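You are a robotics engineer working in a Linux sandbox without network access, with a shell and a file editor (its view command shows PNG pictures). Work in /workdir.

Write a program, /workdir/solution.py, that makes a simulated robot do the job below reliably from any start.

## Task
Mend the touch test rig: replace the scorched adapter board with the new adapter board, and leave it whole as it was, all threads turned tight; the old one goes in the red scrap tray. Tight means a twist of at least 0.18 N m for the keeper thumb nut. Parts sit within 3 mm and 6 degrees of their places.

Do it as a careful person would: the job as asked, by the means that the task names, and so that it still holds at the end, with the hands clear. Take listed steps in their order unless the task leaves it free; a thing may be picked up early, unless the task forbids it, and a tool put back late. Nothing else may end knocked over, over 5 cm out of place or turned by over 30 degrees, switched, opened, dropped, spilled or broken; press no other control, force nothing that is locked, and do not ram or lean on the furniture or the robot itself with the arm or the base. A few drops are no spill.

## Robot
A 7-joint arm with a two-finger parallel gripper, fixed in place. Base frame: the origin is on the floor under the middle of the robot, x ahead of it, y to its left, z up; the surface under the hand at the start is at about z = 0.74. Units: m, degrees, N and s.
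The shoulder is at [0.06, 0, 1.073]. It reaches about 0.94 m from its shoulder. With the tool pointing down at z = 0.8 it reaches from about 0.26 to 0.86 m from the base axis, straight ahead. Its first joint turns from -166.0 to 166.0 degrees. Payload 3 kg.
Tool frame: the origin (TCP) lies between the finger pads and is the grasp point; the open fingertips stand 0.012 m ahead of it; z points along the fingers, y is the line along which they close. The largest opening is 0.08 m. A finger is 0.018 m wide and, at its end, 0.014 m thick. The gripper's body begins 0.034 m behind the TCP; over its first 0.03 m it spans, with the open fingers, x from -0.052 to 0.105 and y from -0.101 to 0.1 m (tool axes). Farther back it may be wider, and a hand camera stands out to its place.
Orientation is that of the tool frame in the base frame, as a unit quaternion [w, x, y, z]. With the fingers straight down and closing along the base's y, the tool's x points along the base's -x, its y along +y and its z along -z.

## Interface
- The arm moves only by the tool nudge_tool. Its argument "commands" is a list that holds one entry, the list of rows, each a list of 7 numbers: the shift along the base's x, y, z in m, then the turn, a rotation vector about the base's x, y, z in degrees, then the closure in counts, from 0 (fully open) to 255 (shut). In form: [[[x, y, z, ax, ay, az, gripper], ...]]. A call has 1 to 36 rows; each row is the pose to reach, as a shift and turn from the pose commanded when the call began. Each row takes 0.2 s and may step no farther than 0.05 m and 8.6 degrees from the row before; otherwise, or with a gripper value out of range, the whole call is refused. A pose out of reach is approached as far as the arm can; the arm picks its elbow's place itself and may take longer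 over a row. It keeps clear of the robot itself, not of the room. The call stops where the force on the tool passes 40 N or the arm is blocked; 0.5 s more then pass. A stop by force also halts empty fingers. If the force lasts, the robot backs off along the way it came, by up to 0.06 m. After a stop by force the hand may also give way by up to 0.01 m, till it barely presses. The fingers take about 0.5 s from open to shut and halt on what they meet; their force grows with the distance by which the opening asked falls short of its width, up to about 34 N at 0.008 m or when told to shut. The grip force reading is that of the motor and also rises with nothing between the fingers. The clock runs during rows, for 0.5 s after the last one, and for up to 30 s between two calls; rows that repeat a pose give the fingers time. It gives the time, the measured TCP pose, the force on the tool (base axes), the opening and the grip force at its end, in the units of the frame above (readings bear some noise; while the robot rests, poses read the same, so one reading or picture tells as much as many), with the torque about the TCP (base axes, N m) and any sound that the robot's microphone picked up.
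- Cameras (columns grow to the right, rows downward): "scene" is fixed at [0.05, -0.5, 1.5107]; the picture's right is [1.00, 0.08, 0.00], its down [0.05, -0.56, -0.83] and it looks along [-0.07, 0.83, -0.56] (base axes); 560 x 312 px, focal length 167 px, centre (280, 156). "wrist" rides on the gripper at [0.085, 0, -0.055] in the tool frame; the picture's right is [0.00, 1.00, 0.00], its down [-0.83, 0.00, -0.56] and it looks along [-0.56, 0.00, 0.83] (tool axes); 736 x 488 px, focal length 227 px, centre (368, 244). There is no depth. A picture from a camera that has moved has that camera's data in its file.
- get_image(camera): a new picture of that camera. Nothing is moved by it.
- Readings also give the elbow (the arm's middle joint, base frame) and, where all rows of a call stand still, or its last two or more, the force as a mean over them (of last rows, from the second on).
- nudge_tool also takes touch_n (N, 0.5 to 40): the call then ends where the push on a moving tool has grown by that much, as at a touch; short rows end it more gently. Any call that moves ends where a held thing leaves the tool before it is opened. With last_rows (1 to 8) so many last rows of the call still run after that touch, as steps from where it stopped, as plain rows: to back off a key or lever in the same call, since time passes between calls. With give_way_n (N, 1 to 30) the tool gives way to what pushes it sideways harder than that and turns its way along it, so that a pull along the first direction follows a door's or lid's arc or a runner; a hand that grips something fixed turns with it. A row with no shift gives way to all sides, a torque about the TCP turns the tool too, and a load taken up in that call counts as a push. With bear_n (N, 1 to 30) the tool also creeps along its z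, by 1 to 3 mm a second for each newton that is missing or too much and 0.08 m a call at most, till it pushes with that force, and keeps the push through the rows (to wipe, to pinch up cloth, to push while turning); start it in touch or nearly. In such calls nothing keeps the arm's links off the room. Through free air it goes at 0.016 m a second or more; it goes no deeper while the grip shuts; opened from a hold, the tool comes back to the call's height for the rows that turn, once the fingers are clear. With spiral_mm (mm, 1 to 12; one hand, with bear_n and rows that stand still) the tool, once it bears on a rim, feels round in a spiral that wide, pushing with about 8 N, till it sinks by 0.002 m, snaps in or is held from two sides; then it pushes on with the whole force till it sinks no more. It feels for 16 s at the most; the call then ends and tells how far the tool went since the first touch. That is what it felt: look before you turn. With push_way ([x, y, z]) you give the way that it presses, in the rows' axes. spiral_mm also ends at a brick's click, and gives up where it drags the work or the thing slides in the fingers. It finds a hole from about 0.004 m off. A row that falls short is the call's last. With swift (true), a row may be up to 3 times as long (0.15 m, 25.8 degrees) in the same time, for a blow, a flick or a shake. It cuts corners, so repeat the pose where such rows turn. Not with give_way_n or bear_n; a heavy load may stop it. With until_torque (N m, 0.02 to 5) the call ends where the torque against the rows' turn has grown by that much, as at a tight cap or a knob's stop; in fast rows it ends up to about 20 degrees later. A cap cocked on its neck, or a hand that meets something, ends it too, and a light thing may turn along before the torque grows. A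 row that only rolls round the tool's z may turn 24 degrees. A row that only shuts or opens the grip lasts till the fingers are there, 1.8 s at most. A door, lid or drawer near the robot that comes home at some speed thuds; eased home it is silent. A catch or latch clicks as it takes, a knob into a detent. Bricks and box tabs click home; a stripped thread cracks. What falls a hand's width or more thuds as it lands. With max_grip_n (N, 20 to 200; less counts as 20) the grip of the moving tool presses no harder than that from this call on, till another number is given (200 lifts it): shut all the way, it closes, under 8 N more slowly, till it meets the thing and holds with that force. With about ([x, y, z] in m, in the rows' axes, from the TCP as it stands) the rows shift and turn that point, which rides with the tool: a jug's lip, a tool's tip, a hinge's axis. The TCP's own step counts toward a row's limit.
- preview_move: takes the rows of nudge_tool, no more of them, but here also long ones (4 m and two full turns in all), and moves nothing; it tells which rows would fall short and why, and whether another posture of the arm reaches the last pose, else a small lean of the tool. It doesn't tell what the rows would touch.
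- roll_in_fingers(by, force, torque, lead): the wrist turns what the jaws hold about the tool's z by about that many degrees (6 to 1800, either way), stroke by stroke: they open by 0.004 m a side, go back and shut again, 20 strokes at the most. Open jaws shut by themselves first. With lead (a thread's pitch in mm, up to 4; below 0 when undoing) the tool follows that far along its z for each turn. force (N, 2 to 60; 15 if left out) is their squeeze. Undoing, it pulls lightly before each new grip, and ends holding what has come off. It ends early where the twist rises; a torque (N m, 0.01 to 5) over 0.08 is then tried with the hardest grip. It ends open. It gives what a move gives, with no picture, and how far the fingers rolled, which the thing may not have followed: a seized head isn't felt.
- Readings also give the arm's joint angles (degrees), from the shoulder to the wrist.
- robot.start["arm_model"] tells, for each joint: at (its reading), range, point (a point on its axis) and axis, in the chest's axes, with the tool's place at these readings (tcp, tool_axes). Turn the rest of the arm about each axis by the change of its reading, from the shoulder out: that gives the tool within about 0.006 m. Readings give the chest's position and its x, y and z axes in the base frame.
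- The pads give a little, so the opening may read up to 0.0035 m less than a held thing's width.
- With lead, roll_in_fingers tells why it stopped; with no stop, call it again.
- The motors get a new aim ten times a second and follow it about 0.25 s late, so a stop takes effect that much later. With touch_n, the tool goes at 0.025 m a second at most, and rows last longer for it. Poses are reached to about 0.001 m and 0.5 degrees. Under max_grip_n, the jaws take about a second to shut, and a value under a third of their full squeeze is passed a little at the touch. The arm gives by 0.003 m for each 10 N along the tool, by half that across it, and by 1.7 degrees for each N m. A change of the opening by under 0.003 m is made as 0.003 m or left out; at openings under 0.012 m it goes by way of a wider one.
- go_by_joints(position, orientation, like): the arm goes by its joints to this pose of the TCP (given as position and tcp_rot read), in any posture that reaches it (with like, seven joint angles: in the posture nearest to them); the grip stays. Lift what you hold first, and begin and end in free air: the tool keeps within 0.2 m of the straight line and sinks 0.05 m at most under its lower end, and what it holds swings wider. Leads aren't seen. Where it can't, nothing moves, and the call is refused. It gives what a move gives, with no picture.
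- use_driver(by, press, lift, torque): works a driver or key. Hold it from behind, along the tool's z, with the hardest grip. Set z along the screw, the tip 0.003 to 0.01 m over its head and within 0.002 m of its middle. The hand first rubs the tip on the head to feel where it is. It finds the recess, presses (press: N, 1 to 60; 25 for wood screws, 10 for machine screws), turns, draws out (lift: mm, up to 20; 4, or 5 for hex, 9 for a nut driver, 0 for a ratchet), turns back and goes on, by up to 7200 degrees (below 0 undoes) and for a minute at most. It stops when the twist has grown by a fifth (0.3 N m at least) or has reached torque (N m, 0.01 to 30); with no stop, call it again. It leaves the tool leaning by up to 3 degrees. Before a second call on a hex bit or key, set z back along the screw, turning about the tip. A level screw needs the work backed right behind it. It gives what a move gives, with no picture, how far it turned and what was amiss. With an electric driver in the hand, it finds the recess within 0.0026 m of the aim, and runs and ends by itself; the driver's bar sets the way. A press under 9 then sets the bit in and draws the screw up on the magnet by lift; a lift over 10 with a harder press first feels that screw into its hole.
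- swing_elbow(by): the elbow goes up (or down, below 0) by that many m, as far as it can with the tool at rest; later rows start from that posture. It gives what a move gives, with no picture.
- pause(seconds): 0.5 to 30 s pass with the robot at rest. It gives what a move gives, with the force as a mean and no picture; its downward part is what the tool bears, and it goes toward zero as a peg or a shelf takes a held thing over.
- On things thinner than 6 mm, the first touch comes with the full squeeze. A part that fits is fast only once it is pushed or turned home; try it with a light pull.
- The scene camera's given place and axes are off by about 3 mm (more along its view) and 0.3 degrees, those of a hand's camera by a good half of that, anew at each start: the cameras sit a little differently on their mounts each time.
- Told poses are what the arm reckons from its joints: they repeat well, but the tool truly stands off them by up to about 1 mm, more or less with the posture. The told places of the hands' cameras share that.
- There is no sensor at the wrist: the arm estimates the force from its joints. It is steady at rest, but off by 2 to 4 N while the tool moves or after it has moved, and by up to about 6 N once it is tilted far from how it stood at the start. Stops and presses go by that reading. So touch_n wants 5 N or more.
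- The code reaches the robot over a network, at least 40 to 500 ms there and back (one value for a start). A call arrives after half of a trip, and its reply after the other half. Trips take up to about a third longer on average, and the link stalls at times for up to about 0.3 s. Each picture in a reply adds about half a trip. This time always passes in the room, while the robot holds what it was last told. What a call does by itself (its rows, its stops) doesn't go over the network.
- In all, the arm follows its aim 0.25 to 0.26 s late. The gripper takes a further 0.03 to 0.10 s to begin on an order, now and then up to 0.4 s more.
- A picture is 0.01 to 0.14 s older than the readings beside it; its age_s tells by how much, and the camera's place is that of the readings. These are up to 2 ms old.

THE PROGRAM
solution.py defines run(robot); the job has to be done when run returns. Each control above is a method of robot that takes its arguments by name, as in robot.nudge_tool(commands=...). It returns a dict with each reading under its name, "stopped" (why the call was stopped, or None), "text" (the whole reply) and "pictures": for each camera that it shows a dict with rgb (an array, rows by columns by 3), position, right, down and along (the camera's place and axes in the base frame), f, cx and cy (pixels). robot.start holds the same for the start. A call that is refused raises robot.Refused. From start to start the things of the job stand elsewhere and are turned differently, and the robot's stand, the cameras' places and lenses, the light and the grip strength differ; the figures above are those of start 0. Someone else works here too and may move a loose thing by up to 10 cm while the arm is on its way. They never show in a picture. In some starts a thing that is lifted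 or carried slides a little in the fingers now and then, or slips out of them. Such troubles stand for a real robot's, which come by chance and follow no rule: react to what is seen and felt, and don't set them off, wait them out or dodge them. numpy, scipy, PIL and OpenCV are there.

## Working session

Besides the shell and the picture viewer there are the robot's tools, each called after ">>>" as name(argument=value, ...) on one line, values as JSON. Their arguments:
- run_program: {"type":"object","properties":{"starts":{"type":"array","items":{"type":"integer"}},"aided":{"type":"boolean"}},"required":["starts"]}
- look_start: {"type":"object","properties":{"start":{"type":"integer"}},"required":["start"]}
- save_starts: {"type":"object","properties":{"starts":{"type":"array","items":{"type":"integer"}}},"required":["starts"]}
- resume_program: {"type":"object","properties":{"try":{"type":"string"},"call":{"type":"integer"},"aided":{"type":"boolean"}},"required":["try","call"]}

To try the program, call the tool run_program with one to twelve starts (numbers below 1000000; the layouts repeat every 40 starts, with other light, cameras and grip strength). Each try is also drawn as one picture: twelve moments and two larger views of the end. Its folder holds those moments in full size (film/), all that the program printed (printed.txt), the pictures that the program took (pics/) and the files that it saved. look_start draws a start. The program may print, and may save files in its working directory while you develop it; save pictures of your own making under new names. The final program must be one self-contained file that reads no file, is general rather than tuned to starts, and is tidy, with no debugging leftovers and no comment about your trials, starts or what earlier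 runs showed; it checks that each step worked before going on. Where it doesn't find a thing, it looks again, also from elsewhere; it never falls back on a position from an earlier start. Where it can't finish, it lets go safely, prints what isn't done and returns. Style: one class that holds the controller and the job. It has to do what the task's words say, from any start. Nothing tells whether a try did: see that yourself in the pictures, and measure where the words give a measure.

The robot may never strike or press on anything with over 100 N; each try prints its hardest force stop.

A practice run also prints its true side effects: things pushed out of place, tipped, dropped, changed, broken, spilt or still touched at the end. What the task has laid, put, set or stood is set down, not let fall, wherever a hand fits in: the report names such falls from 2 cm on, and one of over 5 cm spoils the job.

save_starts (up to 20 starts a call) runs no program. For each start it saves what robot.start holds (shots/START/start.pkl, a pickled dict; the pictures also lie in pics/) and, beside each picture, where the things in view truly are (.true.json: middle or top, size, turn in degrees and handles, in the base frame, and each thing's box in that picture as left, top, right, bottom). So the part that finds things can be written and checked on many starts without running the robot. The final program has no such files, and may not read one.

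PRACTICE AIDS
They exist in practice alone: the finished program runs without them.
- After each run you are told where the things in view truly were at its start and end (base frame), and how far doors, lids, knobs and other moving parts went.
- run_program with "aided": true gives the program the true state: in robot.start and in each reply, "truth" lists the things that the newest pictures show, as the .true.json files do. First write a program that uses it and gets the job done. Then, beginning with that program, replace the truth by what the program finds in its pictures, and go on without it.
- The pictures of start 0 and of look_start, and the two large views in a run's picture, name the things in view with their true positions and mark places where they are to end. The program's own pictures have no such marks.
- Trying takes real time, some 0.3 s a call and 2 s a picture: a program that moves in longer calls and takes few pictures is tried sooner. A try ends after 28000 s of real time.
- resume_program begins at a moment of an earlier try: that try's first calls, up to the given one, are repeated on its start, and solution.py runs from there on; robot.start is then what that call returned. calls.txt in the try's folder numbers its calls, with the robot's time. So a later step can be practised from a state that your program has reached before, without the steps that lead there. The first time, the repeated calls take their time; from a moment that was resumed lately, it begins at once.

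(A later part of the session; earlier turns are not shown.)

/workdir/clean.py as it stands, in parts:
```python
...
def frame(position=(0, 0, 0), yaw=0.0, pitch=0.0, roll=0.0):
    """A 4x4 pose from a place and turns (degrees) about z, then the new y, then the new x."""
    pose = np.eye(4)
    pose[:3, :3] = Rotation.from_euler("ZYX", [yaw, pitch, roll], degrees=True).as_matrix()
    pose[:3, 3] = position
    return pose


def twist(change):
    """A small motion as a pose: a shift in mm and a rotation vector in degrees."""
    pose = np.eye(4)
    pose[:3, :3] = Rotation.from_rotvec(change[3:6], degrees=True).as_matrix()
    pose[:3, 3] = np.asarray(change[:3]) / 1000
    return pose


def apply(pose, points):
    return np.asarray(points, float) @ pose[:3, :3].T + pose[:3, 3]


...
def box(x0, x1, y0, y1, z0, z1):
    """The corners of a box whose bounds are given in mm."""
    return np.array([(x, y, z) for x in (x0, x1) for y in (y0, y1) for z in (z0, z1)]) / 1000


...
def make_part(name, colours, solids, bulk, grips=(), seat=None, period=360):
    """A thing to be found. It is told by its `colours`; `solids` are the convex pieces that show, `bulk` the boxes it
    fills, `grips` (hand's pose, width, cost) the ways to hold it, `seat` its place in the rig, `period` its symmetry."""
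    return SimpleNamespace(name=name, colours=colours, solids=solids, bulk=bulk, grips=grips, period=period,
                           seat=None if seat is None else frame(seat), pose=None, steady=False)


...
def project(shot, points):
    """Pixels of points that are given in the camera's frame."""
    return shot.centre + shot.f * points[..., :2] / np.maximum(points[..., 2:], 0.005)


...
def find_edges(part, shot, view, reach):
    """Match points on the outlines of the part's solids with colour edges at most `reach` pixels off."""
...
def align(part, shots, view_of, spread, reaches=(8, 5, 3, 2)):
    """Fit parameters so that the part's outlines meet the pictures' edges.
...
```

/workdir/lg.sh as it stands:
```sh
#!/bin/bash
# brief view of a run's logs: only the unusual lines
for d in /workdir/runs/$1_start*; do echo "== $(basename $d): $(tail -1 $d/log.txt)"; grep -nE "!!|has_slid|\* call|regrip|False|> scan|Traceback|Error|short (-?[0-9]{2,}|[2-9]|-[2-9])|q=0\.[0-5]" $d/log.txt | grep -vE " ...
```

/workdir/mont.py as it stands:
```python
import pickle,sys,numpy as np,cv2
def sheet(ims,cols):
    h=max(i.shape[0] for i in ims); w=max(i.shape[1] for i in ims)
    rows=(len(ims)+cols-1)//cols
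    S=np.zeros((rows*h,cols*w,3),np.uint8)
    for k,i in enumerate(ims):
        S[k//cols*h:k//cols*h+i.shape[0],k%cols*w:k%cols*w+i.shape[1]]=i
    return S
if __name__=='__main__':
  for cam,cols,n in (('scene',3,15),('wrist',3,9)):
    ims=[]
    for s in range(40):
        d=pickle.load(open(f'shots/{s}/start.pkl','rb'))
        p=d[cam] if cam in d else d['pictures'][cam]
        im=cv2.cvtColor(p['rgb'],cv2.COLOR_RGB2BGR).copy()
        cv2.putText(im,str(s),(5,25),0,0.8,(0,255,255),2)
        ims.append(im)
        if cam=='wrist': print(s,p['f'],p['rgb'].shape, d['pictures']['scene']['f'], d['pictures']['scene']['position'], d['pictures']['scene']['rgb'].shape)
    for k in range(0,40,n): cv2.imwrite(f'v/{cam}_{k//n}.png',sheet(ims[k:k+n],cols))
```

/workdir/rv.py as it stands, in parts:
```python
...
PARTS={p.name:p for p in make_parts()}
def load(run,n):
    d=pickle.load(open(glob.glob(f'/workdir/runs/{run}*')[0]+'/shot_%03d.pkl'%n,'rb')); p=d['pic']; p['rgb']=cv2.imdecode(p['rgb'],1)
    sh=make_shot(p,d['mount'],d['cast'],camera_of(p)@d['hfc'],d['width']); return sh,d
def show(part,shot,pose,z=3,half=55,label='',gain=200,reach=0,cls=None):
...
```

```bash
cd /workdir; ./lg.sh 016; sed -n '/install new/,$p' runs/016_start1/log.txt | cut -c1-150 | head -40; grep -A12 "screw_on" runs/016_start6/log.txt | cut -c1-140; grep -B1 -A14 until_torque runs/016_start6/rows.txt | tail -32 | cut -c1-170 | awk 'NR>8' | cut -d' ' -f1-20
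```

```text
== 016_start1: end t=418 real=273 calls=241
39:    has_slid True (-110.1 -110.3 4.4 y108.5 t0.1)
92:  see_hold (9.6 0.2 -16.3 r[0.3 0.8 0. ]) q=0.54
96:  has_slid True (-1.1 37.1 29.2 y0.2 t10.9)
99:  has_slid True (1.8 39.3 34.7 y-0.2 t0.6)
102:  has_slid True (5.4 38.5 31.4 y-0.3 t0.4)
105:  has_slid True (10.0 39.3 29.3 y-0.2 t1.0)
106:  > regrip  t=300
110:      feel short 16.8 off [-0.2  0.2]
117:      has_slid True (-138.9 227.5 -2.6 y-0.7 t1.5)
120:      feel short 17.2 off [0.1 0.2]
127:      feel short 19.2 off [-0.4  0.5]
130:      feel short 16.7 off [-1.  -1.2]
133:      feel short 17.0 off [-1.  -0.2]
136:      feel short 16.7 off [-0.5 -0.2]
== 016_start17: end t=262 real=174 calls=153
39:    has_slid True (-110.5 -110.1 4.2 y101.6 t0.3)
86:  !! plan_grip RuntimeError('there is no way to take the new board as it lies')
== 016_start36: end t=504 real=327 calls=321
90:  > regrip  t=254
94:      feel short 11.8 off [-6.2 -0.6]
97:      feel short 10.4 off [-4.6 -0.3]
100:      feel short 12.0 off [-6.1  0.9]
103:      feel short 3.0 off [-1.8 -0.2]
107:    !! regrip InterruptedError('the new board has to be taken anew')
119:  feel short -2.9 off [0.8 0. ]
== 016_start6: end t=551 real=371 calls=319
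90:  > regrip  t=279
104:    !! regrip InterruptedError('the new board has to be taken anew')
165:  has_slid True (-0.4 0.2 63.7 y0.2 t0.2)
168:  feel short 2.0 off [ 0.4 -0.2]
> install new board t=263
  [pic 23] 
  sight new board True (33.3 355.1 -36.0 y113.9 t0.0)
  [pic 24] 
  sight new board True (33.2 355.4 -36.0 y113.4 t0.0)
    q=0.79
    q=0.78
  survey new board None (32.8 354.9 -35.4 y113.7 t0.0)
  plan_grip (0.0 18.0 24.0 r[-16.   0.   0.]) 0.014
  [pic 25] 
    q=0.74
  confirm new board True (33.3 354.9 -35.4 y113.7 t0.0)
  feel short -0.2 off [-0.9 -0.5]
  [pic 26]  new(37, 355, -26, 114, 3)
  see_hold (9.6 0.2 -16.3 r[0.3 0.8 0. ]) q=0.54
  held (-0.4 18.0 24.6 r[ 0.  -0.1  0. ]) 0.0138
  [pic 27]  new(-1, 17, 13, 0, 0)
  see_hold (7.5 0.2 -13.7 r[ 0.3  0.9 -0.1]) q=0.60
  has_slid True (-1.1 37.1 29.2 y0.2 t10.9)
  [pic 28]  new(2, 22, 16, 0, 7)
  see_hold (5.9 0.3 -12.2 r[ 0.4  0.4 -0. ]) q=0.63
  has_slid True (1.8 39.3 34.7 y-0.2 t0.6)
  [pic 29]  new(6, 20, 14, 0, 3)
  see_hold (5.4 0.7 -9.0 r[ 1. -0. -0.]) q=0.75
  has_slid True (5.4 38.5 31.4 y-0.3 t0.4)
  [pic 30]  new(10, 20, 13, 0, 1)
  see_hold (8.5 0.3 -14.4 r[-0.1  0.8  0.4]) q=0.87
  has_slid True (10.0 39.3 29.3 y-0.2 t1.0)
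  > regrip  t=300
    > park  t=300
      [pic 31]  new(-139, 169, -18, 0, 1)
      see_hold (9.7 0.4 -16.3 r[0.2 0.5 0.2]) q=0.83
      feel short 16.8 off [-0.2  0.2]
      [pic 32]  new(-183, -62, -19, 60, 1) guard(-196, 51, -11, -5, 0)
      see_hold (10.5 0.3 -16.3 r[ 0.1 -1.   0.1]) q=0.80
      [pic 33]  new(-4, 278, -19, 60, 1)
      see_hold (10.0 0.4 -15.9 r[ 0.2 -1.   0.1]) q=0.78
      [pic 34]  new(-140, 210, -19, 0, 0)
      see_hold (10.1 0.3 -16.0 r[ 0.  -1.2  0.2]) q=0.85
      has_slid True (-138.9 227.5 -2.6 y-0.7 t1.5)
  > screw_on  t=381
    nut_is_tight True (0.6 -23.8 29.7 y36.7 t0.2)
  [pic 42]  nut(0, -25, 22, 122, 0)
    q=0.95
  confirm thumb nut True (-0.4 -24.1 15.0 y114.8 t0.0)
> install guard t=515
  plan_grip (0.0 0.0 51.0 r[0. 0. 0.]) 0.036
  [pic 43] 
    q=0.98
  confirm guard True (-170.0 49.7 -36.0 y0.2 t0.0)
  feel short -0.2 off [ 0.2 -0.3]
  [pic 44]  guard(-170, 49, -10, 0, 0)
  see_hold (-2.7 0.0 2.1 r[ 0.1 -2.9 -0.1]) q=0.76
272 482.6 1 {} [0.6638, 0.1608, 0.8054] [-2.4, -1.6, 1.6] [-0.13, 0.1, 0.08] 0.025 38.1 63.8  
273 484.1 1 {} [0.6637, 0.1608, 0.8051] [1.7, -0.2, 0.0] [-0.15, 0.17, 0.1] 0.0371 0.0 63.8  
274 486.4 8 {} [0.6644, 0.1617, 0.8049] [0.8, -1.7, 1.1] [-0.04, -0.02, -0.06] 0.0371 0.1 -84.7  
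275 487.7 2 {} [0.6636, 0.1613, 0.8054] [-3.9, -2.0, 1.6] [-0.1, -0.03, -0.05] 0.025 38.0 -84.4  
276 491.3 14 {'until_torque': 0.33} [0.6637, 0.1605, 0.8049] [0.1, -3.9, 0.8] [0.05, 0.17, 0.01] 0.025 37.7 64.0  
277 492.2 1 {} [0.6637, 0.1605, 0.8049] [0.1, -3.7, 1.0] [0.03, 0.19, 0.02] 0.025 37.9 64.0  
278 493.3 1 {} [0.6644, 0.1616, 0.8047] [1.5, -0.2, 0.4] [-0.14, 0.17, -0.06] 0.0371 0.0 64.1  
279 495.6 8 {} [0.6653, 0.1615, 0.8048] [1.1, 0.5, 1.9] [-0.21, 0.07, -0.07] 0.0371 0.1 -85.2  
280 496.9 2 {} [0.6637, 0.1611, 0.8043] [-5.2, -0.2, 4.6] [-0.38, 0.02, -0.11] 0.0246 38.3 -85.0  
281 500.4 14 {'until_torque': 0.33} [0.6637, 0.1609, 0.8039] [1.9, -0.4, 0.4] [-0.28, 0.08, 0.05] 0.0246 38.4 37.1 stopped in row
282 501.3 1 {} [0.6637, 0.161, 0.8039] [-2.1, -3.0, 0.5] [-0.11, 0.06, 0.02] 0.0246 37.8 36.9  
283 502.2 1 {} [0.6641, 0.1616, 0.806] [0.4, -0.1, 0.8] [-0.16, -0.03, 0.03] 0.0367 0.1 36.6  
284 503.7 4 {} [0.6637, 0.1626, 0.8057] [0.6, 0.8, 0.0] [-0.08, 0.09, 0.02] 0.0367 0.1 -36.8  
285 505.0 2 {} [0.6641, 0.1621, 0.8058] [2.6, 0.7, -0.7] [-0.08, 0.31, 0.03] 0.025 37.8 -36.5  
286 505.9 1 {} [0.6641, 0.1621, 0.8058] [2.8, 0.6, 1.3] [-0.17, 0.21, 0.22] 0.025 38.1 -34.1  
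287 506.8 1 {} [0.6642, 0.1621, 0.8058] [2.3, 0.2, 0.5] [-0.21, 0.11, 0.08] 0.025 38.8 -31.6  
288 507.7 1 {} [0.6643, 0.1621, 0.8057] [0.0, -1.1, 0.5] [-0.2, -0.1, 0.18] 0.025 37.4 -29.3  
289 508.6 1 {} [0.6643, 0.162, 0.8057] [-0.2, -1.3, 0.4] [-0.15, 0.03, 0.19] 0.025 37.9 -26.5  
290 509.5 1 {} [0.6644, 0.162, 0.8057] [-0.4, 0.4, 3.7] [-0.33, 0.02, 0.25] 0.025 38.0 -23.7  
291 510.4 1 {} [0.6644, 0.162, 0.8057] [2.2, 0.0, 1.5] [-0.28, 0.12, 0.28] 0.025 37.6 -21.2  
292 511.3 1 {} [0.6644, 0.1619, 0.8057] [0.9, -0.3, 1.4] [-0.35, 0.2, 0.34] 0.025 37.7 -18.8  
293 512.2 1 {} [0.6645, 0.1618, 0.8057] [1.6, -2.9, 0.5] [-0.09, 0.09, 0.4] 0.025 38.1 -16.2  
294 513.5 2 {} [0.6644, 0.1619, 0.8057] [1.0, -2.0, 0.4] [-0.17, 0.06, 0.06] 0.039 0.1 -15.7  
295 515.2 5 {} [0.6634, 0.1617, 0.8457] [1.3, -0.2, -0.6] [-0.06, 0.13, -0.04] 0.039 0.0 -16.3  
```

```bash
cd /workdir; cat > t9.py <<'E'
from rv import *
ims=[]
for r,n in (('016_start1',25),('016_start1',26),('016_start1',27),('016_start1',30),('016_start36',26),('016_start36',28)):
    sh,d=load(r,n); P=PARTS['new board']; ims.append(show(P,sh,sh.hand@d['hold'] if d['held'] else d['poses'][P.name],label=str(n),half=100,z=2))
cv2.imwrite('v/a.png',sheet(ims,3))
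E
python t9.py; grep -n -B3 -A6 "touch_n" runs/016_start1/rows.txt | sed -n '/^1[12][0-9].*/p' | tail -22 | cut -c1-200 | head -14; sed -n '/install new/,/install keeper/p' runs/016_start36/log.txt | cut -c1-120 | grep -v "pic.*\] $" | head -40
```

```text
110-125 222.3 2 {} [0.4608, 0.5487, 0.7962] [0.4, 0.9, 0.7] [0.12, 0.25, 0.22] 0.0196 31.2 -73.4  
111-127 225.5 10 {} [0.4608, 0.5483, 0.8247] [0.2, 0.9, 0.3] [0.12, 0.22, -0.14] 0.0196 31.0 -73.8  
112-128 228.2 10 {} [0.5153, 0.4526, 0.7794] [0.5, 1.6, -0.6] [-0.02, 0.2, 0.1] 0.0196 31.5 -82.6  
113:130 232.6 19 {'touch_n': 7.0} [0.5157, 0.4529, 0.7545] [-0.4, 1.0, 0.2] [-0.09, 0.21, 0.12] 0.0196 30.8 -82.2 stopped in row 16: the force on the tool changed by as much as was asked; the commande
114-131 234.0 2 {} [0.5157, 0.4529, 0.7545] [-0.2, 1.0, -0.3] [-0.08, 0.21, 0.12] 0.0336 0.1 -82.2  
115-132 235.7 5 {} [0.5159, 0.4531, 0.7942] [-0.3, -0.5, -0.4] [0.23, -0.1, 0.02] 0.0336 0.0 -82.6  
116-134 240.4 16 {} [0.4168, 0.5927, 0.8372] [-0.2, -0.2, -2.3] [0.19, 0.07, -0.09] 0.0267 0.1 11.9  
117-136 242.6 5 {} [0.4179, 0.5919, 0.8214] [0.4, 1.0, -0.5] [-0.46, 0.28, 0.06] 0.0267 0.0 11.9  
118-137 243.8 2 {} [0.4179, 0.5934, 0.8227] [0.2, 0.3, -0.1] [-0.25, 0.23, -0.08] 0.0267 0.0 12.0  
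119:138 245.9 7 {'touch_n': 7.0} [0.4177, 0.5932, 0.7976] [0.0, -0.5, -1.0] [0.1, 0.03, 0.13] 0.0267 0.0 12.0  
120-139 247.3 2 {} [0.4177, 0.5932, 0.798] [-0.1, -0.5, 0.0] [0.19, 0.07, 0.08] 0.0131 31.1 12.0  
121-141 249.6 5 {} [0.4181, 0.5937, 0.8112] [1.3, 0.6, -0.3] [-0.03, 0.25, -0.25] 0.0131 31.4 12.1  
122-142 253.6 16 {} [0.6311, 0.368, 0.8067] [-0.4, 1.0, 0.2] [0.1, 0.27, 0.03] 0.0131 30.5 -14.6  
123:144 260.1 27 {'touch_n': 7.0} [0.631, 0.3686, 0.766] [-0.4, -0.3, 1.3] [-0.11, -0.06, -0.1] 0.0131 31.2 -14.6 stopped in row 25: the force on the tool changed by as much as was asked; the commande
> install new board t=234
  sight new board True (-41.9 283.9 -22.6 y120.4 t26.3)
  sight new board True (-41.6 283.8 -22.7 y120.4 t26.3)
    q=0.87
  survey new board None (-41.6 283.9 -22.9 y120.4 t26.3)
  plan_grip (0.0 18.0 25.5 r[ 0. 30.  0.]) 0.014
    q=0.87
  confirm new board True (-41.3 284.2 -22.8 y120.3 t26.3)
  feel short -0.8 off [-0.3  0.2]
  [pic 25]  new(-42, 281, -14, 120, 27)
  see_hold (0.5 -0.2 1.1 r[-0.2 -0.8 -0. ]) q=0.79
  held (-0.1 18.0 25.7 r[ 0.  30.1  0. ]) 0.0129
  > regrip  t=254
    > park  t=254
      [pic 26]  new(-50, 271, -3, 120, 0)
      see_hold (0.6 -0.3 1.0 r[-0.2 -1.  -0.1]) q=0.83
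      feel short 11.8 off [-6.2 -0.6]
      [pic 27]  new(-91, 270, -2, 120, 0)
      see_hold (0.8 -0.3 1.0 r[-0.2 -0.7 -0.1]) q=0.86
      feel short 10.4 off [-4.6 -0.3]
      [pic 28]  new(-51, 310, -1, 121, 2)
      see_hold (-0.0 -0.5 1.4 r[-0.7 -1.3 -0.1]) q=0.84
      feel short 12.0 off [-6.1  0.9]
      [pic 29]  new(-10, 270, -2, 121, 2)
      see_hold (0.1 -0.5 1.5 r[-0.7 -1.1 -0.1]) q=0.83
      feel short 3.0 off [-1.8 -0.2]
      [pic 30]  new(-9, 271, -25, 121, 4)
        q=0.78
      confirm new board True (-9.4 271.0 -36.0 y120.3 t0.0)
    !! regrip InterruptedError('the new board has to be taken anew')
> install new board t=285
  plan_grip (0.0 18.0 21.0 r[0. 0. 0.]) 0.014
    q=0.61
  confirm new board True (-9.8 272.2 -36.0 y119.9 t0.0)
  feel short -0.2 off [-0.  -0.1]
  [pic 32]  new(-9, 271, -24, 119, 1)
  see_hold (-1.5 -0.3 3.7 r[ 0.1 -0.9 -0.3]) q=0.79
  held (-0.1 18.0 21.1 r[ 0.  -0.1  0. ]) 0.0129
  [pic 33]  new(-1, 20, 25, 0, 1)
  see_hold (-1.5 -0.4 3.7 r[ 0.3 -1.  -0.1]) q=0.89
```

View /workdir/v/a.png

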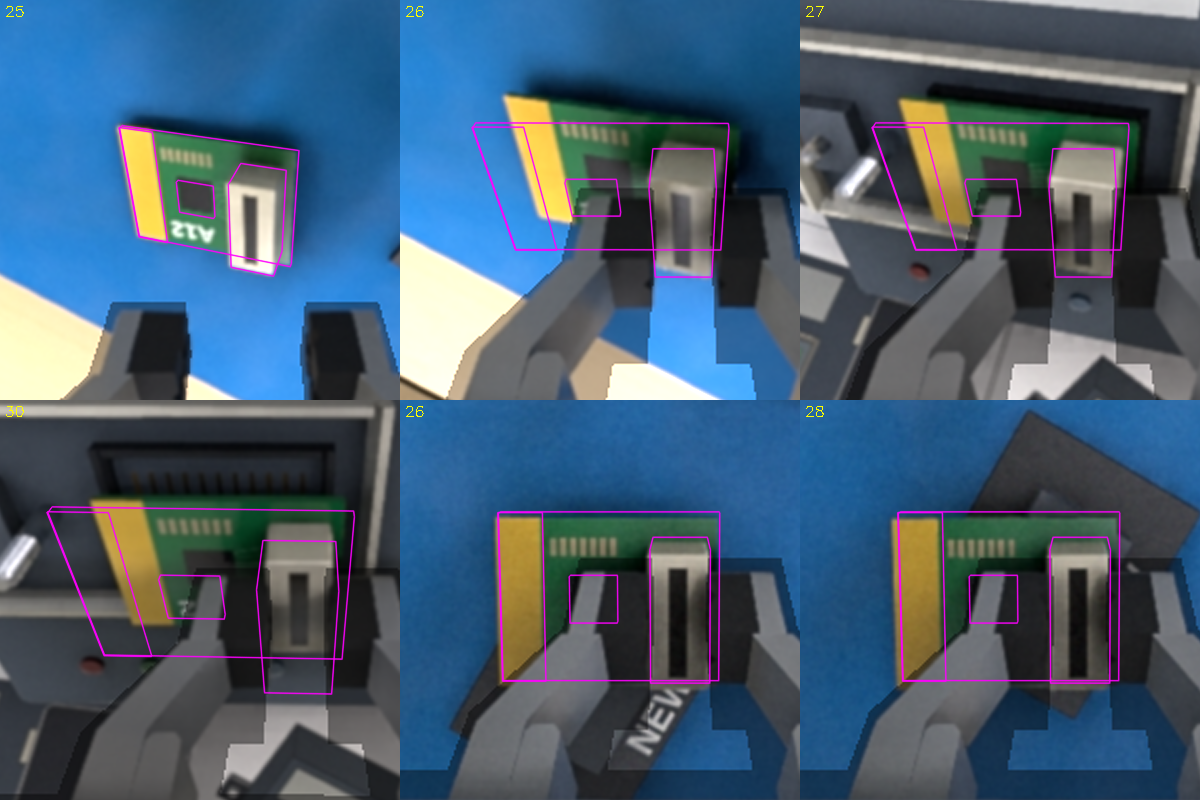

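```bash
cd /workdir; cat > t9.py <<'E'
from rv import *
def fitbox(name,col,b,pose,sh,spread=(3,3,3,0,0,0,3,3,0),reach=(6,4,3,2,2)):
    P=make_part(name,(col,),[(col,box(*b))],[]); S=P.solids[0][1]; c=(S.max(0)+S.min(0))/2; e=(S.max(0)-S.min(0))*1000
    def T(q): return pose@frame(c)@twist(q)@np.diag([1+q[6]/e[0],1+q[7]/e[1],1+q[8]/e[2],1])@frame(-c)
    q,m=align(P,sh,lambda q,s: inv(s.camera)@T(q),spread,reach); c=c*1000+q[:3]; e=e+q[6:]
    print(name,np.column_stack([c-e/2,c+e/2]).round(1).ravel(),'met %.2f'%m)
for r in ('016_start1','016_start17'):
    d=load(r,6)[1]; sh=[load(r,n)[0] for n in (2,3,4,5)]
    for s in sh: s.camera=s.told@d['mount']; s.colours['notblue']=1-s.colours['blue']
    rig=d['rig']
    fitbox('phone','black',(-76,76,91,163,1,9),rig,sh[1:],(3,3,3,0,0,0,3,3,3))
    fitbox('clip','white',(-57,-33,85,91,0,10),rig,sh[1:],(3,3,3,0,0,0,3,3,3),(4,3,2,2))
    fitbox('housing','notblue',(-95,90,-63,183,-36,0),rig,sh[1:],(3,3,0,0,0,0,3,3,0))
    sh+= [load(r,n)[0] for n in ((23,24) if r=='016_start1' else (23,))]
    fitbox('sheet','black',(-92,-28,267,347,-36,-35.5),rig,sh[:1]+sh[4:],(3,3,0,0,0,0,3,3,0))
    fitbox('block','pale',(-77,-43,285,329,-24.1,-24),rig,sh[:1]+sh[4:],(3,3,3,0,0,0,3,3,0))
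def rbox(a,b,z0,z1,r):
    pts=[]
    for sx,sy,sz in product((1,-1),repeat=3):
        for v in ((1,0,0),(0,1,0),(0,0,1),(.707,.707,0),(.707,0,.707),(0,.707,.707),(.577,.577,.577)):
            pts.append((sx*(a-r+r*v[0]),sy*(b-r+r*v[1]),(z0+z1)/2+sz*((z1-z0)/2-r+r*v[2])))
    return np.array(pts)/1000
G=PARTS['guard']; runs=('015','016_start1','016_start6','016_start17','016_start36')
for name,S in (('cur',G.solids[0][1]),('r1.5',rbox(7,18,37,51,1.5)),('r2',rbox(7,18,37,51,2)),('b1',box(-6,6,-17.55,17.55,37.4,51)),('b2',box(-6.2,6.2,-17.55,17.55,37.6,50.8))):
    G.solids=[('black',S)]; out=[]
    for r in runs:
        o=[]
        for n in (6,7):
            sh,d=load(r,n); view=inv(sh.camera)@d['rig']; e,_=find_edges(G,sh,view,3); res=e[:,5]-(project(sh,apply(view,e[:,:3]))*e[:,3:5]).sum(1)
            o+=[np.median(res[e[:,4]<-0.95]),np.median(res[e[:,4]>0.95])]
        out.append(o)
    print(name,np.nanmean(out,0).round(2),np.nanstd(out,0).round(2))
ims=[]
for r,n in (('016_start6',44),('016_start6',45),('016_start36',8)):
    sh,d=load(r,n); ims+=[show(G,sh,sh.hand@d['hold'],label=str(n),reach=5,cls=c) for c in (None,'black')]
cv2.imwrite('v/a.png',sheet(ims,6))
E
python t9.py 2>&1 | grep -v Warn
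```

```text
phone [-79.5  80.1  94.8 168.5   1.4   3.6] met 0.66
clip [-56.6 -32.8  86.9  94.2  -2.2   5.2] met 0.32
housing [-94.5  92.1 -64.7 182.6 -36.    0. ] met 0.45
sheet [-91.2 -26.1 265.  345.3 -36.  -35.5] met 0.52
block [-74.8 -43.2 283.1 326.9 -24.1 -24. ] met 0.94
phone [-76.9  76.5  92.2 163.1   5.7   8.7] met 0.50
clip [-58.1 -33.7  87.   94.3  -3.    4.9] met 0.33
housing [-94.5  92.5 -64.8 183.  -36.    0. ] met 0.48
sheet [-92.1 -26.9 265.5 347.1 -36.  -35.5] met 0.95
block [-76.4 -44.8 283.3 326.9 -23.2 -23.1] met 0.99
cur [-0.31  0.02 -0.67  1.34] [0.23 0.26 0.44 0.43]
r1.5 [-0.85 -0.26 -1.48  0.9 ] [0.24 0.23 0.48 0.42]
r2 [-0.55  0.08 -1.    1.41] [0.28 0.26 0.48 0.44]
b1 [-0.14 -0.04 -0.77  0.72] [0.29 0.25 0.46 0.49]
b2 [-0.19 -0.05 -0.73  0.88] [0.28 0.25 0.46 0.42]
```

View /workdir/v/a.png

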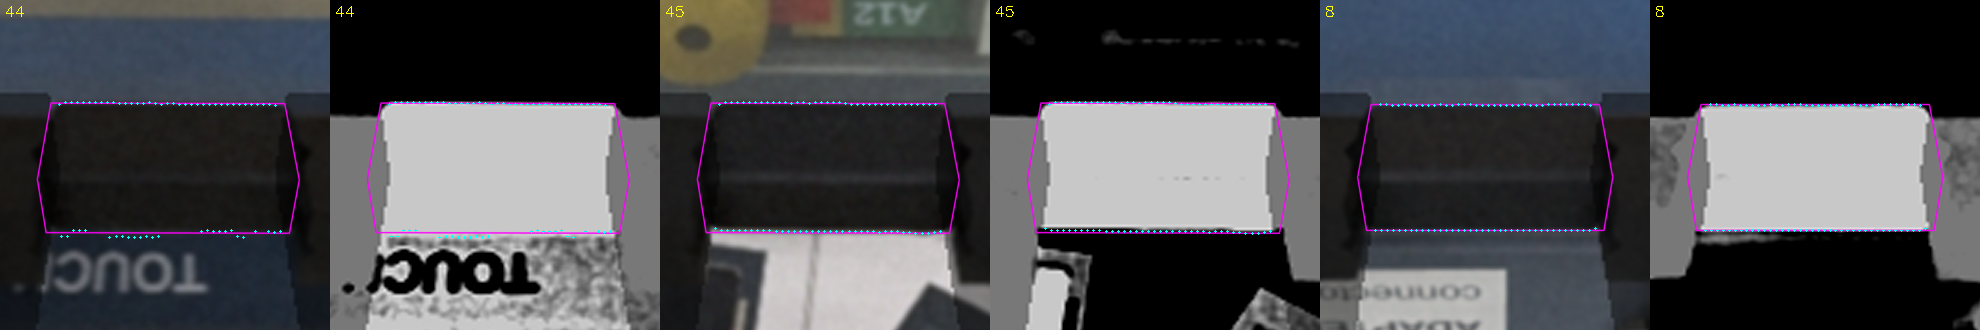

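```bash
cd /workdir; ls; cat build.sh; wc -l src/*; cat src/0_head.py src/a_geometry.py src/b_models.py
```

```text
__pycache__
build.sh
clean.py
dev.py
lg.sh
log.txt
mont.py
pics
runs
rv.py
shots
solution.py
src
start0
summ.py
t1.py
t2.py
t3.py
t4.py
t5.py
t6.py
t7.py
t8.py
t9.py
tools.py
truth.py
v
vis.py
#!/bin/bash
cd /workdir/src; cat 0_head.py a_geometry.py b_models.py c_vision.py d_job.py > ../clean.py
if [ "$1" = final ]; then cp ../clean.py ../solution.py; else cat ../clean.py z_dev.py > ../solution.py; fi
cd ..; python -c "import solution" && python -m pyflakes clean.py 2>/dev/null; wc -l clean.py
   15 src/0_head.py
   56 src/a_geometry.py
   70 src/b_models.py
  204 src/c_vision.py
  644 src/d_job.py
   67 src/z_dev.py
 1056 total
"""Mend the touch test rig: swap the scorched adapter board for the new one and close the rig up again.

Poses are 4x4 matrices in the base frame. The hand's frame is the tool's frame turned over, so that its z points up
when the fingers point down. A part's frame lies in the middle of its foot and, when the part is in its place, has the
rig's axes: x away from the robot, y to the left, z up. The rig's own frame lies on its top, in the middle of the rim.
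"""
from itertools import product
from types import SimpleNamespace

import cv2
import numpy as np
from numpy.linalg import inv, norm
from scipy.spatial.transform import Rotation


# ---------------------------------------------------------------- geometry

def frame(position=(0, 0, 0), yaw=0.0, pitch=0.0, roll=0.0):
    """A 4x4 pose from a place and turns (degrees) about z, then the new y, then the new x."""
    pose = np.eye(4)
    pose[:3, :3] = Rotation.from_euler("ZYX", [yaw, pitch, roll], degrees=True).as_matrix()
    pose[:3, 3] = position
    return pose


def twist(change):
    """A small motion as a pose: a shift in mm and a rotation vector in degrees."""
    pose = np.eye(4)
    pose[:3, :3] = Rotation.from_rotvec(change[3:6], degrees=True).as_matrix()
    pose[:3, 3] = np.asarray(change[:3]) / 1000
    return pose


def apply(pose, points):
    return np.asarray(points, float) @ pose[:3, :3].T + pose[:3, 3]


def shifted(pose, dx=0.0, dy=0.0, dz=0.0):
    """The pose moved along the base's axes."""
    return frame((dx, dy, dz)) @ pose


def yaw_of(pose):
    """The heading of a pose, taken from its y axis, which a tool and a part have in common."""
    return np.degrees(np.arctan2(-pose[0, 1], pose[1, 1]))


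def tilt_of(pose):
    return np.degrees(np.arccos(np.clip(pose[2, 2], -1, 1)))


def gap(a, b):
    """The distance (m) and the angle (degrees) between two poses."""
    turn = Rotation.from_matrix(a[:3, :3].T @ b[:3, :3]).magnitude()
    return norm(a[:3, 3] - b[:3, 3]), np.degrees(turn)


def wrap(angle, period=360.0):
    return (angle + period / 2) % period - period / 2


def box(x0, x1, y0, y1, z0, z1):
    """The corners of a box whose bounds are given in mm."""
    return np.array([(x, y, z) for x in (x0, x1) for y in (y0, y1) for z in (z0, z1)]) / 1000


def disc(x, y, radius, z0, z1):
    """The corners of an upright cylinder whose measures are given in mm."""
    angles = np.linspace(0, 2 * np.pi, 24, endpoint=False)
    return np.array([(x + radius * np.cos(a), y + radius * np.sin(a), z) for a in angles for z in (z0, z1)]) / 1000


# ---------------------------------------------------------------- what the things look like

def make_part(name, colours, solids, bulk, grips=(), seat=None, period=360):
    """A thing to be found. It is told by its `colours`; `solids` are the convex pieces that show, `bulk` the boxes it
    fills, `grips` (hand's pose, width, cost) the ways to hold it, `seat` its place in the rig, `period` its symmetry."""
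    return SimpleNamespace(name=name, colours=colours, solids=solids, bulk=bulk, grips=grips, period=period,
                           seat=None if seat is None else frame(seat), pose=None, steady=False)


def make_board(name, marks, connector):
    solids = [("green", box(-22, 22, -28, 28, 4.4, 6)), ("yellow", box(-22.1, 22.1, -28.1, -16.9, 5.9, 6.1)), marks,
              (connector, box(-15.8, 15.8, 11.1, 24.9, 6, 17.7))]
    grips = [(frame((0, 0.018, 0.021), yaw), width, cost)
             for yaw, width, cost in ((0, 0.014, 0), (180, 0.014, 20), (90, 0.032, 30), (-90, 0.032, 30))]
    return make_part(name, ("green", "yellow"), solids, [box(-22, 22, -28, 28, 0, 7), box(-16, 16, 11, 25, 0, 18)],
                     grips, (0, 0.02, 0))


def make_parts():
    guard = make_part("guard", ("black",), [("black", box(-6.5, 6.5, -17.55, 17.55, 37.9, 50.4))],
                      [box(-29, 29, -54, 54, 0, 37), box(-7, 7, -18, 18, 0, 51)],
                      [(frame((0, 0, 0.051)), 0.036, 0), (frame((0, 0, 0.051), 180), 0.036, 20)], (0, 0, 0), 180)
    nut = make_part("thumb nut", ("yellow",), [("yellow", disc(0, 0, 13, 3.9, 14.4)), ("plain", disc(0, 0, 3.15, 15, 15.1))],
                    [box(-13, 13, -13, 13, 0, 15)],
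                    [(frame((0, 0, 0.0145), yaw), 0.026, abs(yaw) / 100) for yaw in range(-90, 181, 30)],
                    (0, -0.024, 0.015), 0)
    holes = [("plain", disc(0, -0.6, 3.75, 8.9, 9)), ("plain", disc(0, -18.6, 3.2, 8.9, 9))]
    bar = make_part("keeper bar", ("red",), [("red", box(-9.95, 9.95, -24.45, 24.45, 0.2, 9))] + holes,
                    [box(-10, 10, -24.5, 24.5, 0, 9)],
                    [(frame((0, 0, 0.014), 90), 0.02, 0), (frame((0, 0, 0.014), -90), 0.02, 20)], (0, -0.0235, 0.006))
    old = make_board("scorched board", ("plain", disc(0, -5, 15, 6.2, 6.4)), "brown")
    new = make_board("new board", ("plain", box(-6, 6, -10, 2, 6.2, 7.4)), "pale")
    tray = make_part("scrap tray", ("red",), [("red", np.vstack([disc(x, y, 12, 0, 25) for x in (-33, 33) for y in (-43, 43)]))],
                     [box(-45, 45, -55, 55, 0, 25)], period=180)
    return guard, nut, bar, old, new, tray


def finger_shapes(width):
    """The two fingers at this opening as convex pieces in the hand's frame."""
    half = 500 * width
    pad = box(-9, 9, half, half + 15, -12, 15)
    link = np.vstack([box(-9, 9, half + 6, half + 15, 6, 6), box(-10, 10, half + 8, half + 26.5, 22, 36)])
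    return [piece * (1, side, 1) for piece in (pad, link) for side in (1, -1)]


def spread_over(corners, spacing):
    """Points all over the underside of a box, and its corners."""
    low, high = corners.min(0), corners.max(0)
    xs, ys = (np.linspace(low[k], high[k], 2 + int((high[k] - low[k]) / spacing)) for k in (0, 1))
    return np.vstack([corners, [(x, y, low[2]) for x in xs for y in ys]])


TABLE = 0.74
RIG_TOP = TABLE + 0.036
LABEL = make_part("label", ("white",), [("white", box(-20.2, 20.2, -55.25, 55.25, 0.3, 0.4))], [], seat=(-0.06625, 0, 0),
                  period=180)
HOUSING = box(-96, 92, -65, 185, -36, 0)
FIXTURES = [HOUSING, box(-12, 12, -78, 200, -36, -29), box(-84, 84, 86, 184, 0, 13),     # feet, phone
            box(-35, 35, -60, 60, 0, 7), box(-3, 3, -27, -21, 0, 28), box(-3, 3, -44, -38, 0, 15)]   # rim, stud, pin
PALM = spread_over(box(-105, 52, -101, 101, 31, 64), 0.008)
TURN_OVER = np.diag([-1.0, 1.0, -1.0, 1.0])
PITCH = 0.001
STROKE = (-70, 100)
FLAT = (4, 4, 0, 0, 0, 6)
TILTED = (6, 6, 6, 12, 12, 8)
IN_HAND = (3, 0.2, 3, 0.3, 8, 0.3)
GOOD_FIT = 0.55
TIGHT = 0.27
```

```bash
cd /workdir; cat src/c_vision.py
```

```text
# ---------------------------------------------------------------- vision

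def ramp(value, low, high):
    return np.clip((value - low) / (high - low), 0, 1)


def camera_of(picture):
    pose = frame(picture["position"])
    pose[:3, :3] = Rotation.from_matrix(np.column_stack([picture[axis] for axis in ("right", "down", "along")])).as_matrix()
    return pose


def make_shot(picture, mount, cast, hand=None, width=0.0):
    """A picture with its camera's corrected pose, colour maps and the pixels that the hand leaves free."""
    told = camera_of(picture)
    image = cv2.GaussianBlur(np.asarray(picture["rgb"], np.float32), (0, 0), 0.7) / np.float32(cast)
    mat = (image[..., 2] > 2.2 * image[..., 0]) & (image[..., 2] > 60)
    image /= np.median(image[mat][:, 2]) / 0.83 if mat.sum() > 3000 else 165.0
    r, g, b = cv2.split(image + 0.01)
    high, low = np.maximum(np.maximum(r, g), b), np.minimum(np.minimum(r, g), b)
    colours = {
        "blue": ramp(b / r, 1.7, 2.2) * ramp(b / g, 1.15, 1.3) * ramp(b, 0.12, 0.2),
        "green": ramp(g / r, 1.2, 1.45) * ramp(g / b, 1.05, 1.25) * ramp(g, 0.1, 0.16),
        "yellow": ramp(b / g, 0.78, 0.55) * ramp(g / r, 0.58, 0.7) * ramp(g / r, 1.15, 1.0) * ramp(r, 0.25, 0.4),
        "red": ramp(g / r, 0.72, 0.54) * ramp(b / g, 0.35, 0.5) * ramp(r, 0.1, 0.18),
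        "brown": ramp(g / r, 0.95, 0.88) * ramp(g / r, 0.55, 0.65) * ramp(r, 0.85, 0.7) * ramp(b / g, 0.45, 0.55),
        "white": ramp(low / high, 0.68, 0.78) * ramp(low, 0.48, 0.62),
        "pale": ramp(low / high, 0.6, 0.75) * ramp(low, 0.2, 0.5),
        "black": ramp(high, 0.36, 0.26) * ramp(low / high, 0.5, 0.65),
    }
    colours["plain"] = 1 - np.maximum(np.maximum(colours["green"], colours["yellow"]), colours["red"] * ramp(r, 0.25, 0.45))
    shot = SimpleNamespace(image=image, colours=colours, told=told, camera=told @ mount, hand=hand, f=picture["f"],
                           centre=np.array([picture["cx"], picture["cy"]]) - 0.5, free=np.ones(r.shape, np.uint8))
    if hand is not None:
        for solid in finger_shapes(width + 0.001) + [box(-20, 50, -100, 100, 34, 40)]:
            fill(shot.free, project(shot, apply(inv(shot.camera) @ hand, solid)), 0)
        shot.free = cv2.erode(shot.free, np.ones((3, 3), np.uint8))
    return shot


def project(shot, points):
    """Pixels of points that are given in the camera's frame."""
    return shot.centre + shot.f * points[..., :2] / np.maximum(points[..., 2:], 0.005)


def on_level(shot, pixels, height):
    """Where the rays through these pixels meet a level plane; NaN where they don't."""
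    flat = (np.asarray(pixels, float) - shot.centre) / shot.f
    rays = np.concatenate([flat, np.ones_like(flat[..., :1])], -1) @ shot.camera[:3, :3].T
    down = np.where(rays[..., 2:] < -0.05, rays[..., 2:], np.nan)
    return shot.camera[:3, 3] + rays * (height - shot.camera[2, 3]) / down


def sample(image, pixels):
    pixels = np.asarray(pixels, np.float32)
    return cv2.remap(image, pixels[..., 0], pixels[..., 1], cv2.INTER_LINEAR)


def fill(image, pixels, value):
    hull = cv2.convexHull(np.clip(np.round(pixels * 16), -1e5, 1e5).astype(np.int32))
    cv2.fillConvexPoly(image, hull, value, cv2.LINE_8, 4)


def render(part, shot, view):
    """Which solid of the part each pixel shows (0 for none), with the part's pose in the camera's frame."""
    eye = inv(view)[2, 3]
    drawn = np.zeros(shot.free.shape, np.uint8)
    order = sorted(range(len(part.solids)), key=lambda i: np.sign(eye) * part.solids[i][1][:, 2].mean())
    for i in order:
        fill(drawn, project(shot, apply(view, part.solids[i][1])), i + 1)
    return drawn


def agreement(part, shot, pose):
    """How well the part, drawn at this pose, covers its colours in the picture: from 0 to 1."""
    view = inv(shot.camera) @ pose
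    drawn = render(part, shot, view)
    left, top, wide, high = cv2.boundingRect(drawn)
    if wide == 0 or view[2, 3] < 0.03:
        return 0.0
    margin = 2 + max(wide, high) // 8
    window = np.s_[max(top - margin, 0):top + high + margin, max(left - margin, 0):left + wide + margin]
    drawn, free = drawn[window], shot.free[window] > 0
    if (free & (drawn > 0)).sum() < 0.3 * (drawn > 0).sum():
        return 0.0
    names = np.array([""] + [colour for colour, _ in part.solids])
    common = either = 0.0
    for colour in set(names[1:]):
        model, seen = (names == colour)[drawn] & free, shot.colours[colour][window] * free
        if colour not in part.colours:
            seen = seen * model
        common += seen[model].sum()
        either += model.sum() + seen[~model].sum()
    return common / max(either, 1.0)


def find_edges(part, shot, view, reach):
    """Match points on the outlines of the part's solids with colour edges at most `reach` pixels off."""
    drawn = render(part, shot, view)
    steps = np.arange(-reach - 2, reach + 2.1, 0.5)
    found, sought = [], 0
    for number, (colour, corners) in enumerate(part.solids, 1):
        pixels = project(shot, apply(view, corners))
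        hull = cv2.convexHull(pixels.astype(np.float32), returnPoints=False).ravel()
        points, normals = [], []
        for i, j in zip(hull, np.roll(hull, -1)):
            along = pixels[j] - pixels[i]
            count = int(np.clip(np.round(norm(along) / 2), 1, 40))
            share = (np.arange(count) + 0.5) / count
            share = share[1:-1] if count > 4 else share
            points += [corners[i] + s * (corners[j] - corners[i]) for s in share]
            normals += [np.array([along[1], -along[0]]) / max(norm(along), 1e-9)] * len(share)
        points, normals = np.array(points), np.array(normals)
        lines = project(shot, apply(view, points))[:, None] + steps[:, None] * normals[:, None]
        middle = len(steps) // 2
        shown = (sample(drawn, np.round(lines[:, [middle - 3]]))[:, 0] == number) \
            & (sample(shot.free, np.round(lines[:, middle - 4:middle + 5])).min(1) > 0)
        sought += shown.sum()
        profile, inside = sample(shot.image, lines), sample(shot.colours[colour], lines)
        slope = norm(profile[:, 2:] - profile[:, :-2], axis=2)[:, 2:-2]
        peak = (slope[:, 1:-1] >= slope[:, :-2]) & (slope[:, 1:-1] > slope[:, 2:])
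        score = peak * np.sqrt(slope[:, 1:-1]) * (inside[:, :-8] - inside[:, 8:])
        score /= 1 + (steps[4:-4] / reach) ** 2
        for k in np.flatnonzero(shown & (score.max(1) > 0.04)):
            best = score[k].argmax()
            before, top, after = slope[k, best:best + 3]
            offset = 0.25 * (before - after) / (before - 2 * top + after)
            found.append([*points[k], *normals[k], normals[k] @ lines[k, best + 4] + offset])
    return np.array(found).reshape(-1, 6), sought


def align(part, shots, view_of, spread, reaches=(8, 5, 3, 2)):
    """Fit parameters so that the part's outlines meet the pictures' edges.

    view_of(parameters, shot) is the part's pose in the camera's frame; spread holds how far each parameter
    may be from zero. Gives the parameters and the share of the outlines that was met.
    """
    spread = np.array(spread, float)
    loose = spread > 0

    def expand(values):
        parameters = np.zeros(len(spread))
        parameters[loose] = values
        return parameters

    def misses(values):
        return np.concatenate([
            (project(shot, apply(view_of(expand(values), shot), edges[:, :3])) * edges[:, 3:5]).sum(1) - edges[:, 5]
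            for shot, (edges, _) in zip(shots, matches)])

    def residuals(values):
        return np.concatenate([weights * misses(values), values / spread[loose]])

    values = np.zeros(loose.sum())
    for reach in reaches:
        matches = [find_edges(part, shot, view_of(expand(values), shot), reach) for shot in shots]
        if sum(len(edges) for edges, _ in matches) < 12:
            return expand(values), 0.0
        for _ in range(4):
            weights = 1 / np.sqrt(1 + (4 * misses(values) / reach) ** 2)
            now = residuals(values)
            slopes = np.column_stack([(residuals(values + 0.01 * unit) - now) / 0.01 for unit in np.eye(len(values))])
            values = values - np.linalg.lstsq(slopes, now, rcond=None)[0]
    return expand(values), (np.abs(misses(values)) < 1).sum() / max(sum(count for _, count in matches), 1)


def refine(part, shots, pose, spread):
    """The pose near this one that fits the pictures best, and how well it does: from 0 to 1."""
    change, met = align(part, shots, lambda change, shot: inv(shot.camera) @ pose @ twist(change), spread)
    pose = pose @ twist(change)
    return pose, np.sqrt(met * min(agreement(part, shot, pose) for shot in shots))


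def blobs(shot, colours):
    """The middle and the area of each patch of these colours."""
    mask = (sum(shot.colours[colour] for colour in colours) * shot.free > 0.5).astype(np.uint8)
    mask = cv2.morphologyEx(mask, cv2.MORPH_CLOSE, np.ones((3, 3), np.uint8))
    _, _, stats, middles = cv2.connectedComponentsWithStats(mask)
    return [(middle, area) for middle, area in zip(middles[1:], stats[1:, cv2.CC_STAT_AREA]) if area >= 30]


def guesses(part, shot, levels, allowed):
    """Poses at which the part, standing on one of these levels, would make one of the picture's colour patches."""
    keys = np.array([False] + [colour in part.colours for colour, _ in part.solids])
    heart = part.solids[0][1].mean(0)
    for (middle, area), level in product(blobs(shot, part.colours), levels):
        place = on_level(shot, middle, level + heart[2])
        if np.isnan(place).any() or not allowed(place, level):
            continue
        for yaw in range(0, max(part.period, 1), 15):
            pose = frame(place, yaw) @ frame(-heart)
            drawn = cv2.moments((keys[render(part, shot, inv(shot.camera) @ pose)] * shot.free), True)
            if 0.45 * drawn["m00"] < area < 2.2 * drawn["m00"]:
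                centre = np.array([drawn["m10"], drawn["m01"]]) / drawn["m00"]
                pose = shifted(pose, *np.nan_to_num(place - on_level(shot, centre, place[2])))
                yield agreement(part, shot, pose), pose


def search(part, shot, levels, allowed, spreads):
    """The part's best pose anywhere in the picture, and how well it fits."""
    best = sorted(guesses(part, shot, levels, allowed), key=lambda guess: -guess[0])[:4]
    fits = [refine(part, [shot], pose, spread) for (_, pose), spread in product(best, spreads)]
    return max(fits, key=lambda fit: fit[1], default=(None, 0.0))
```

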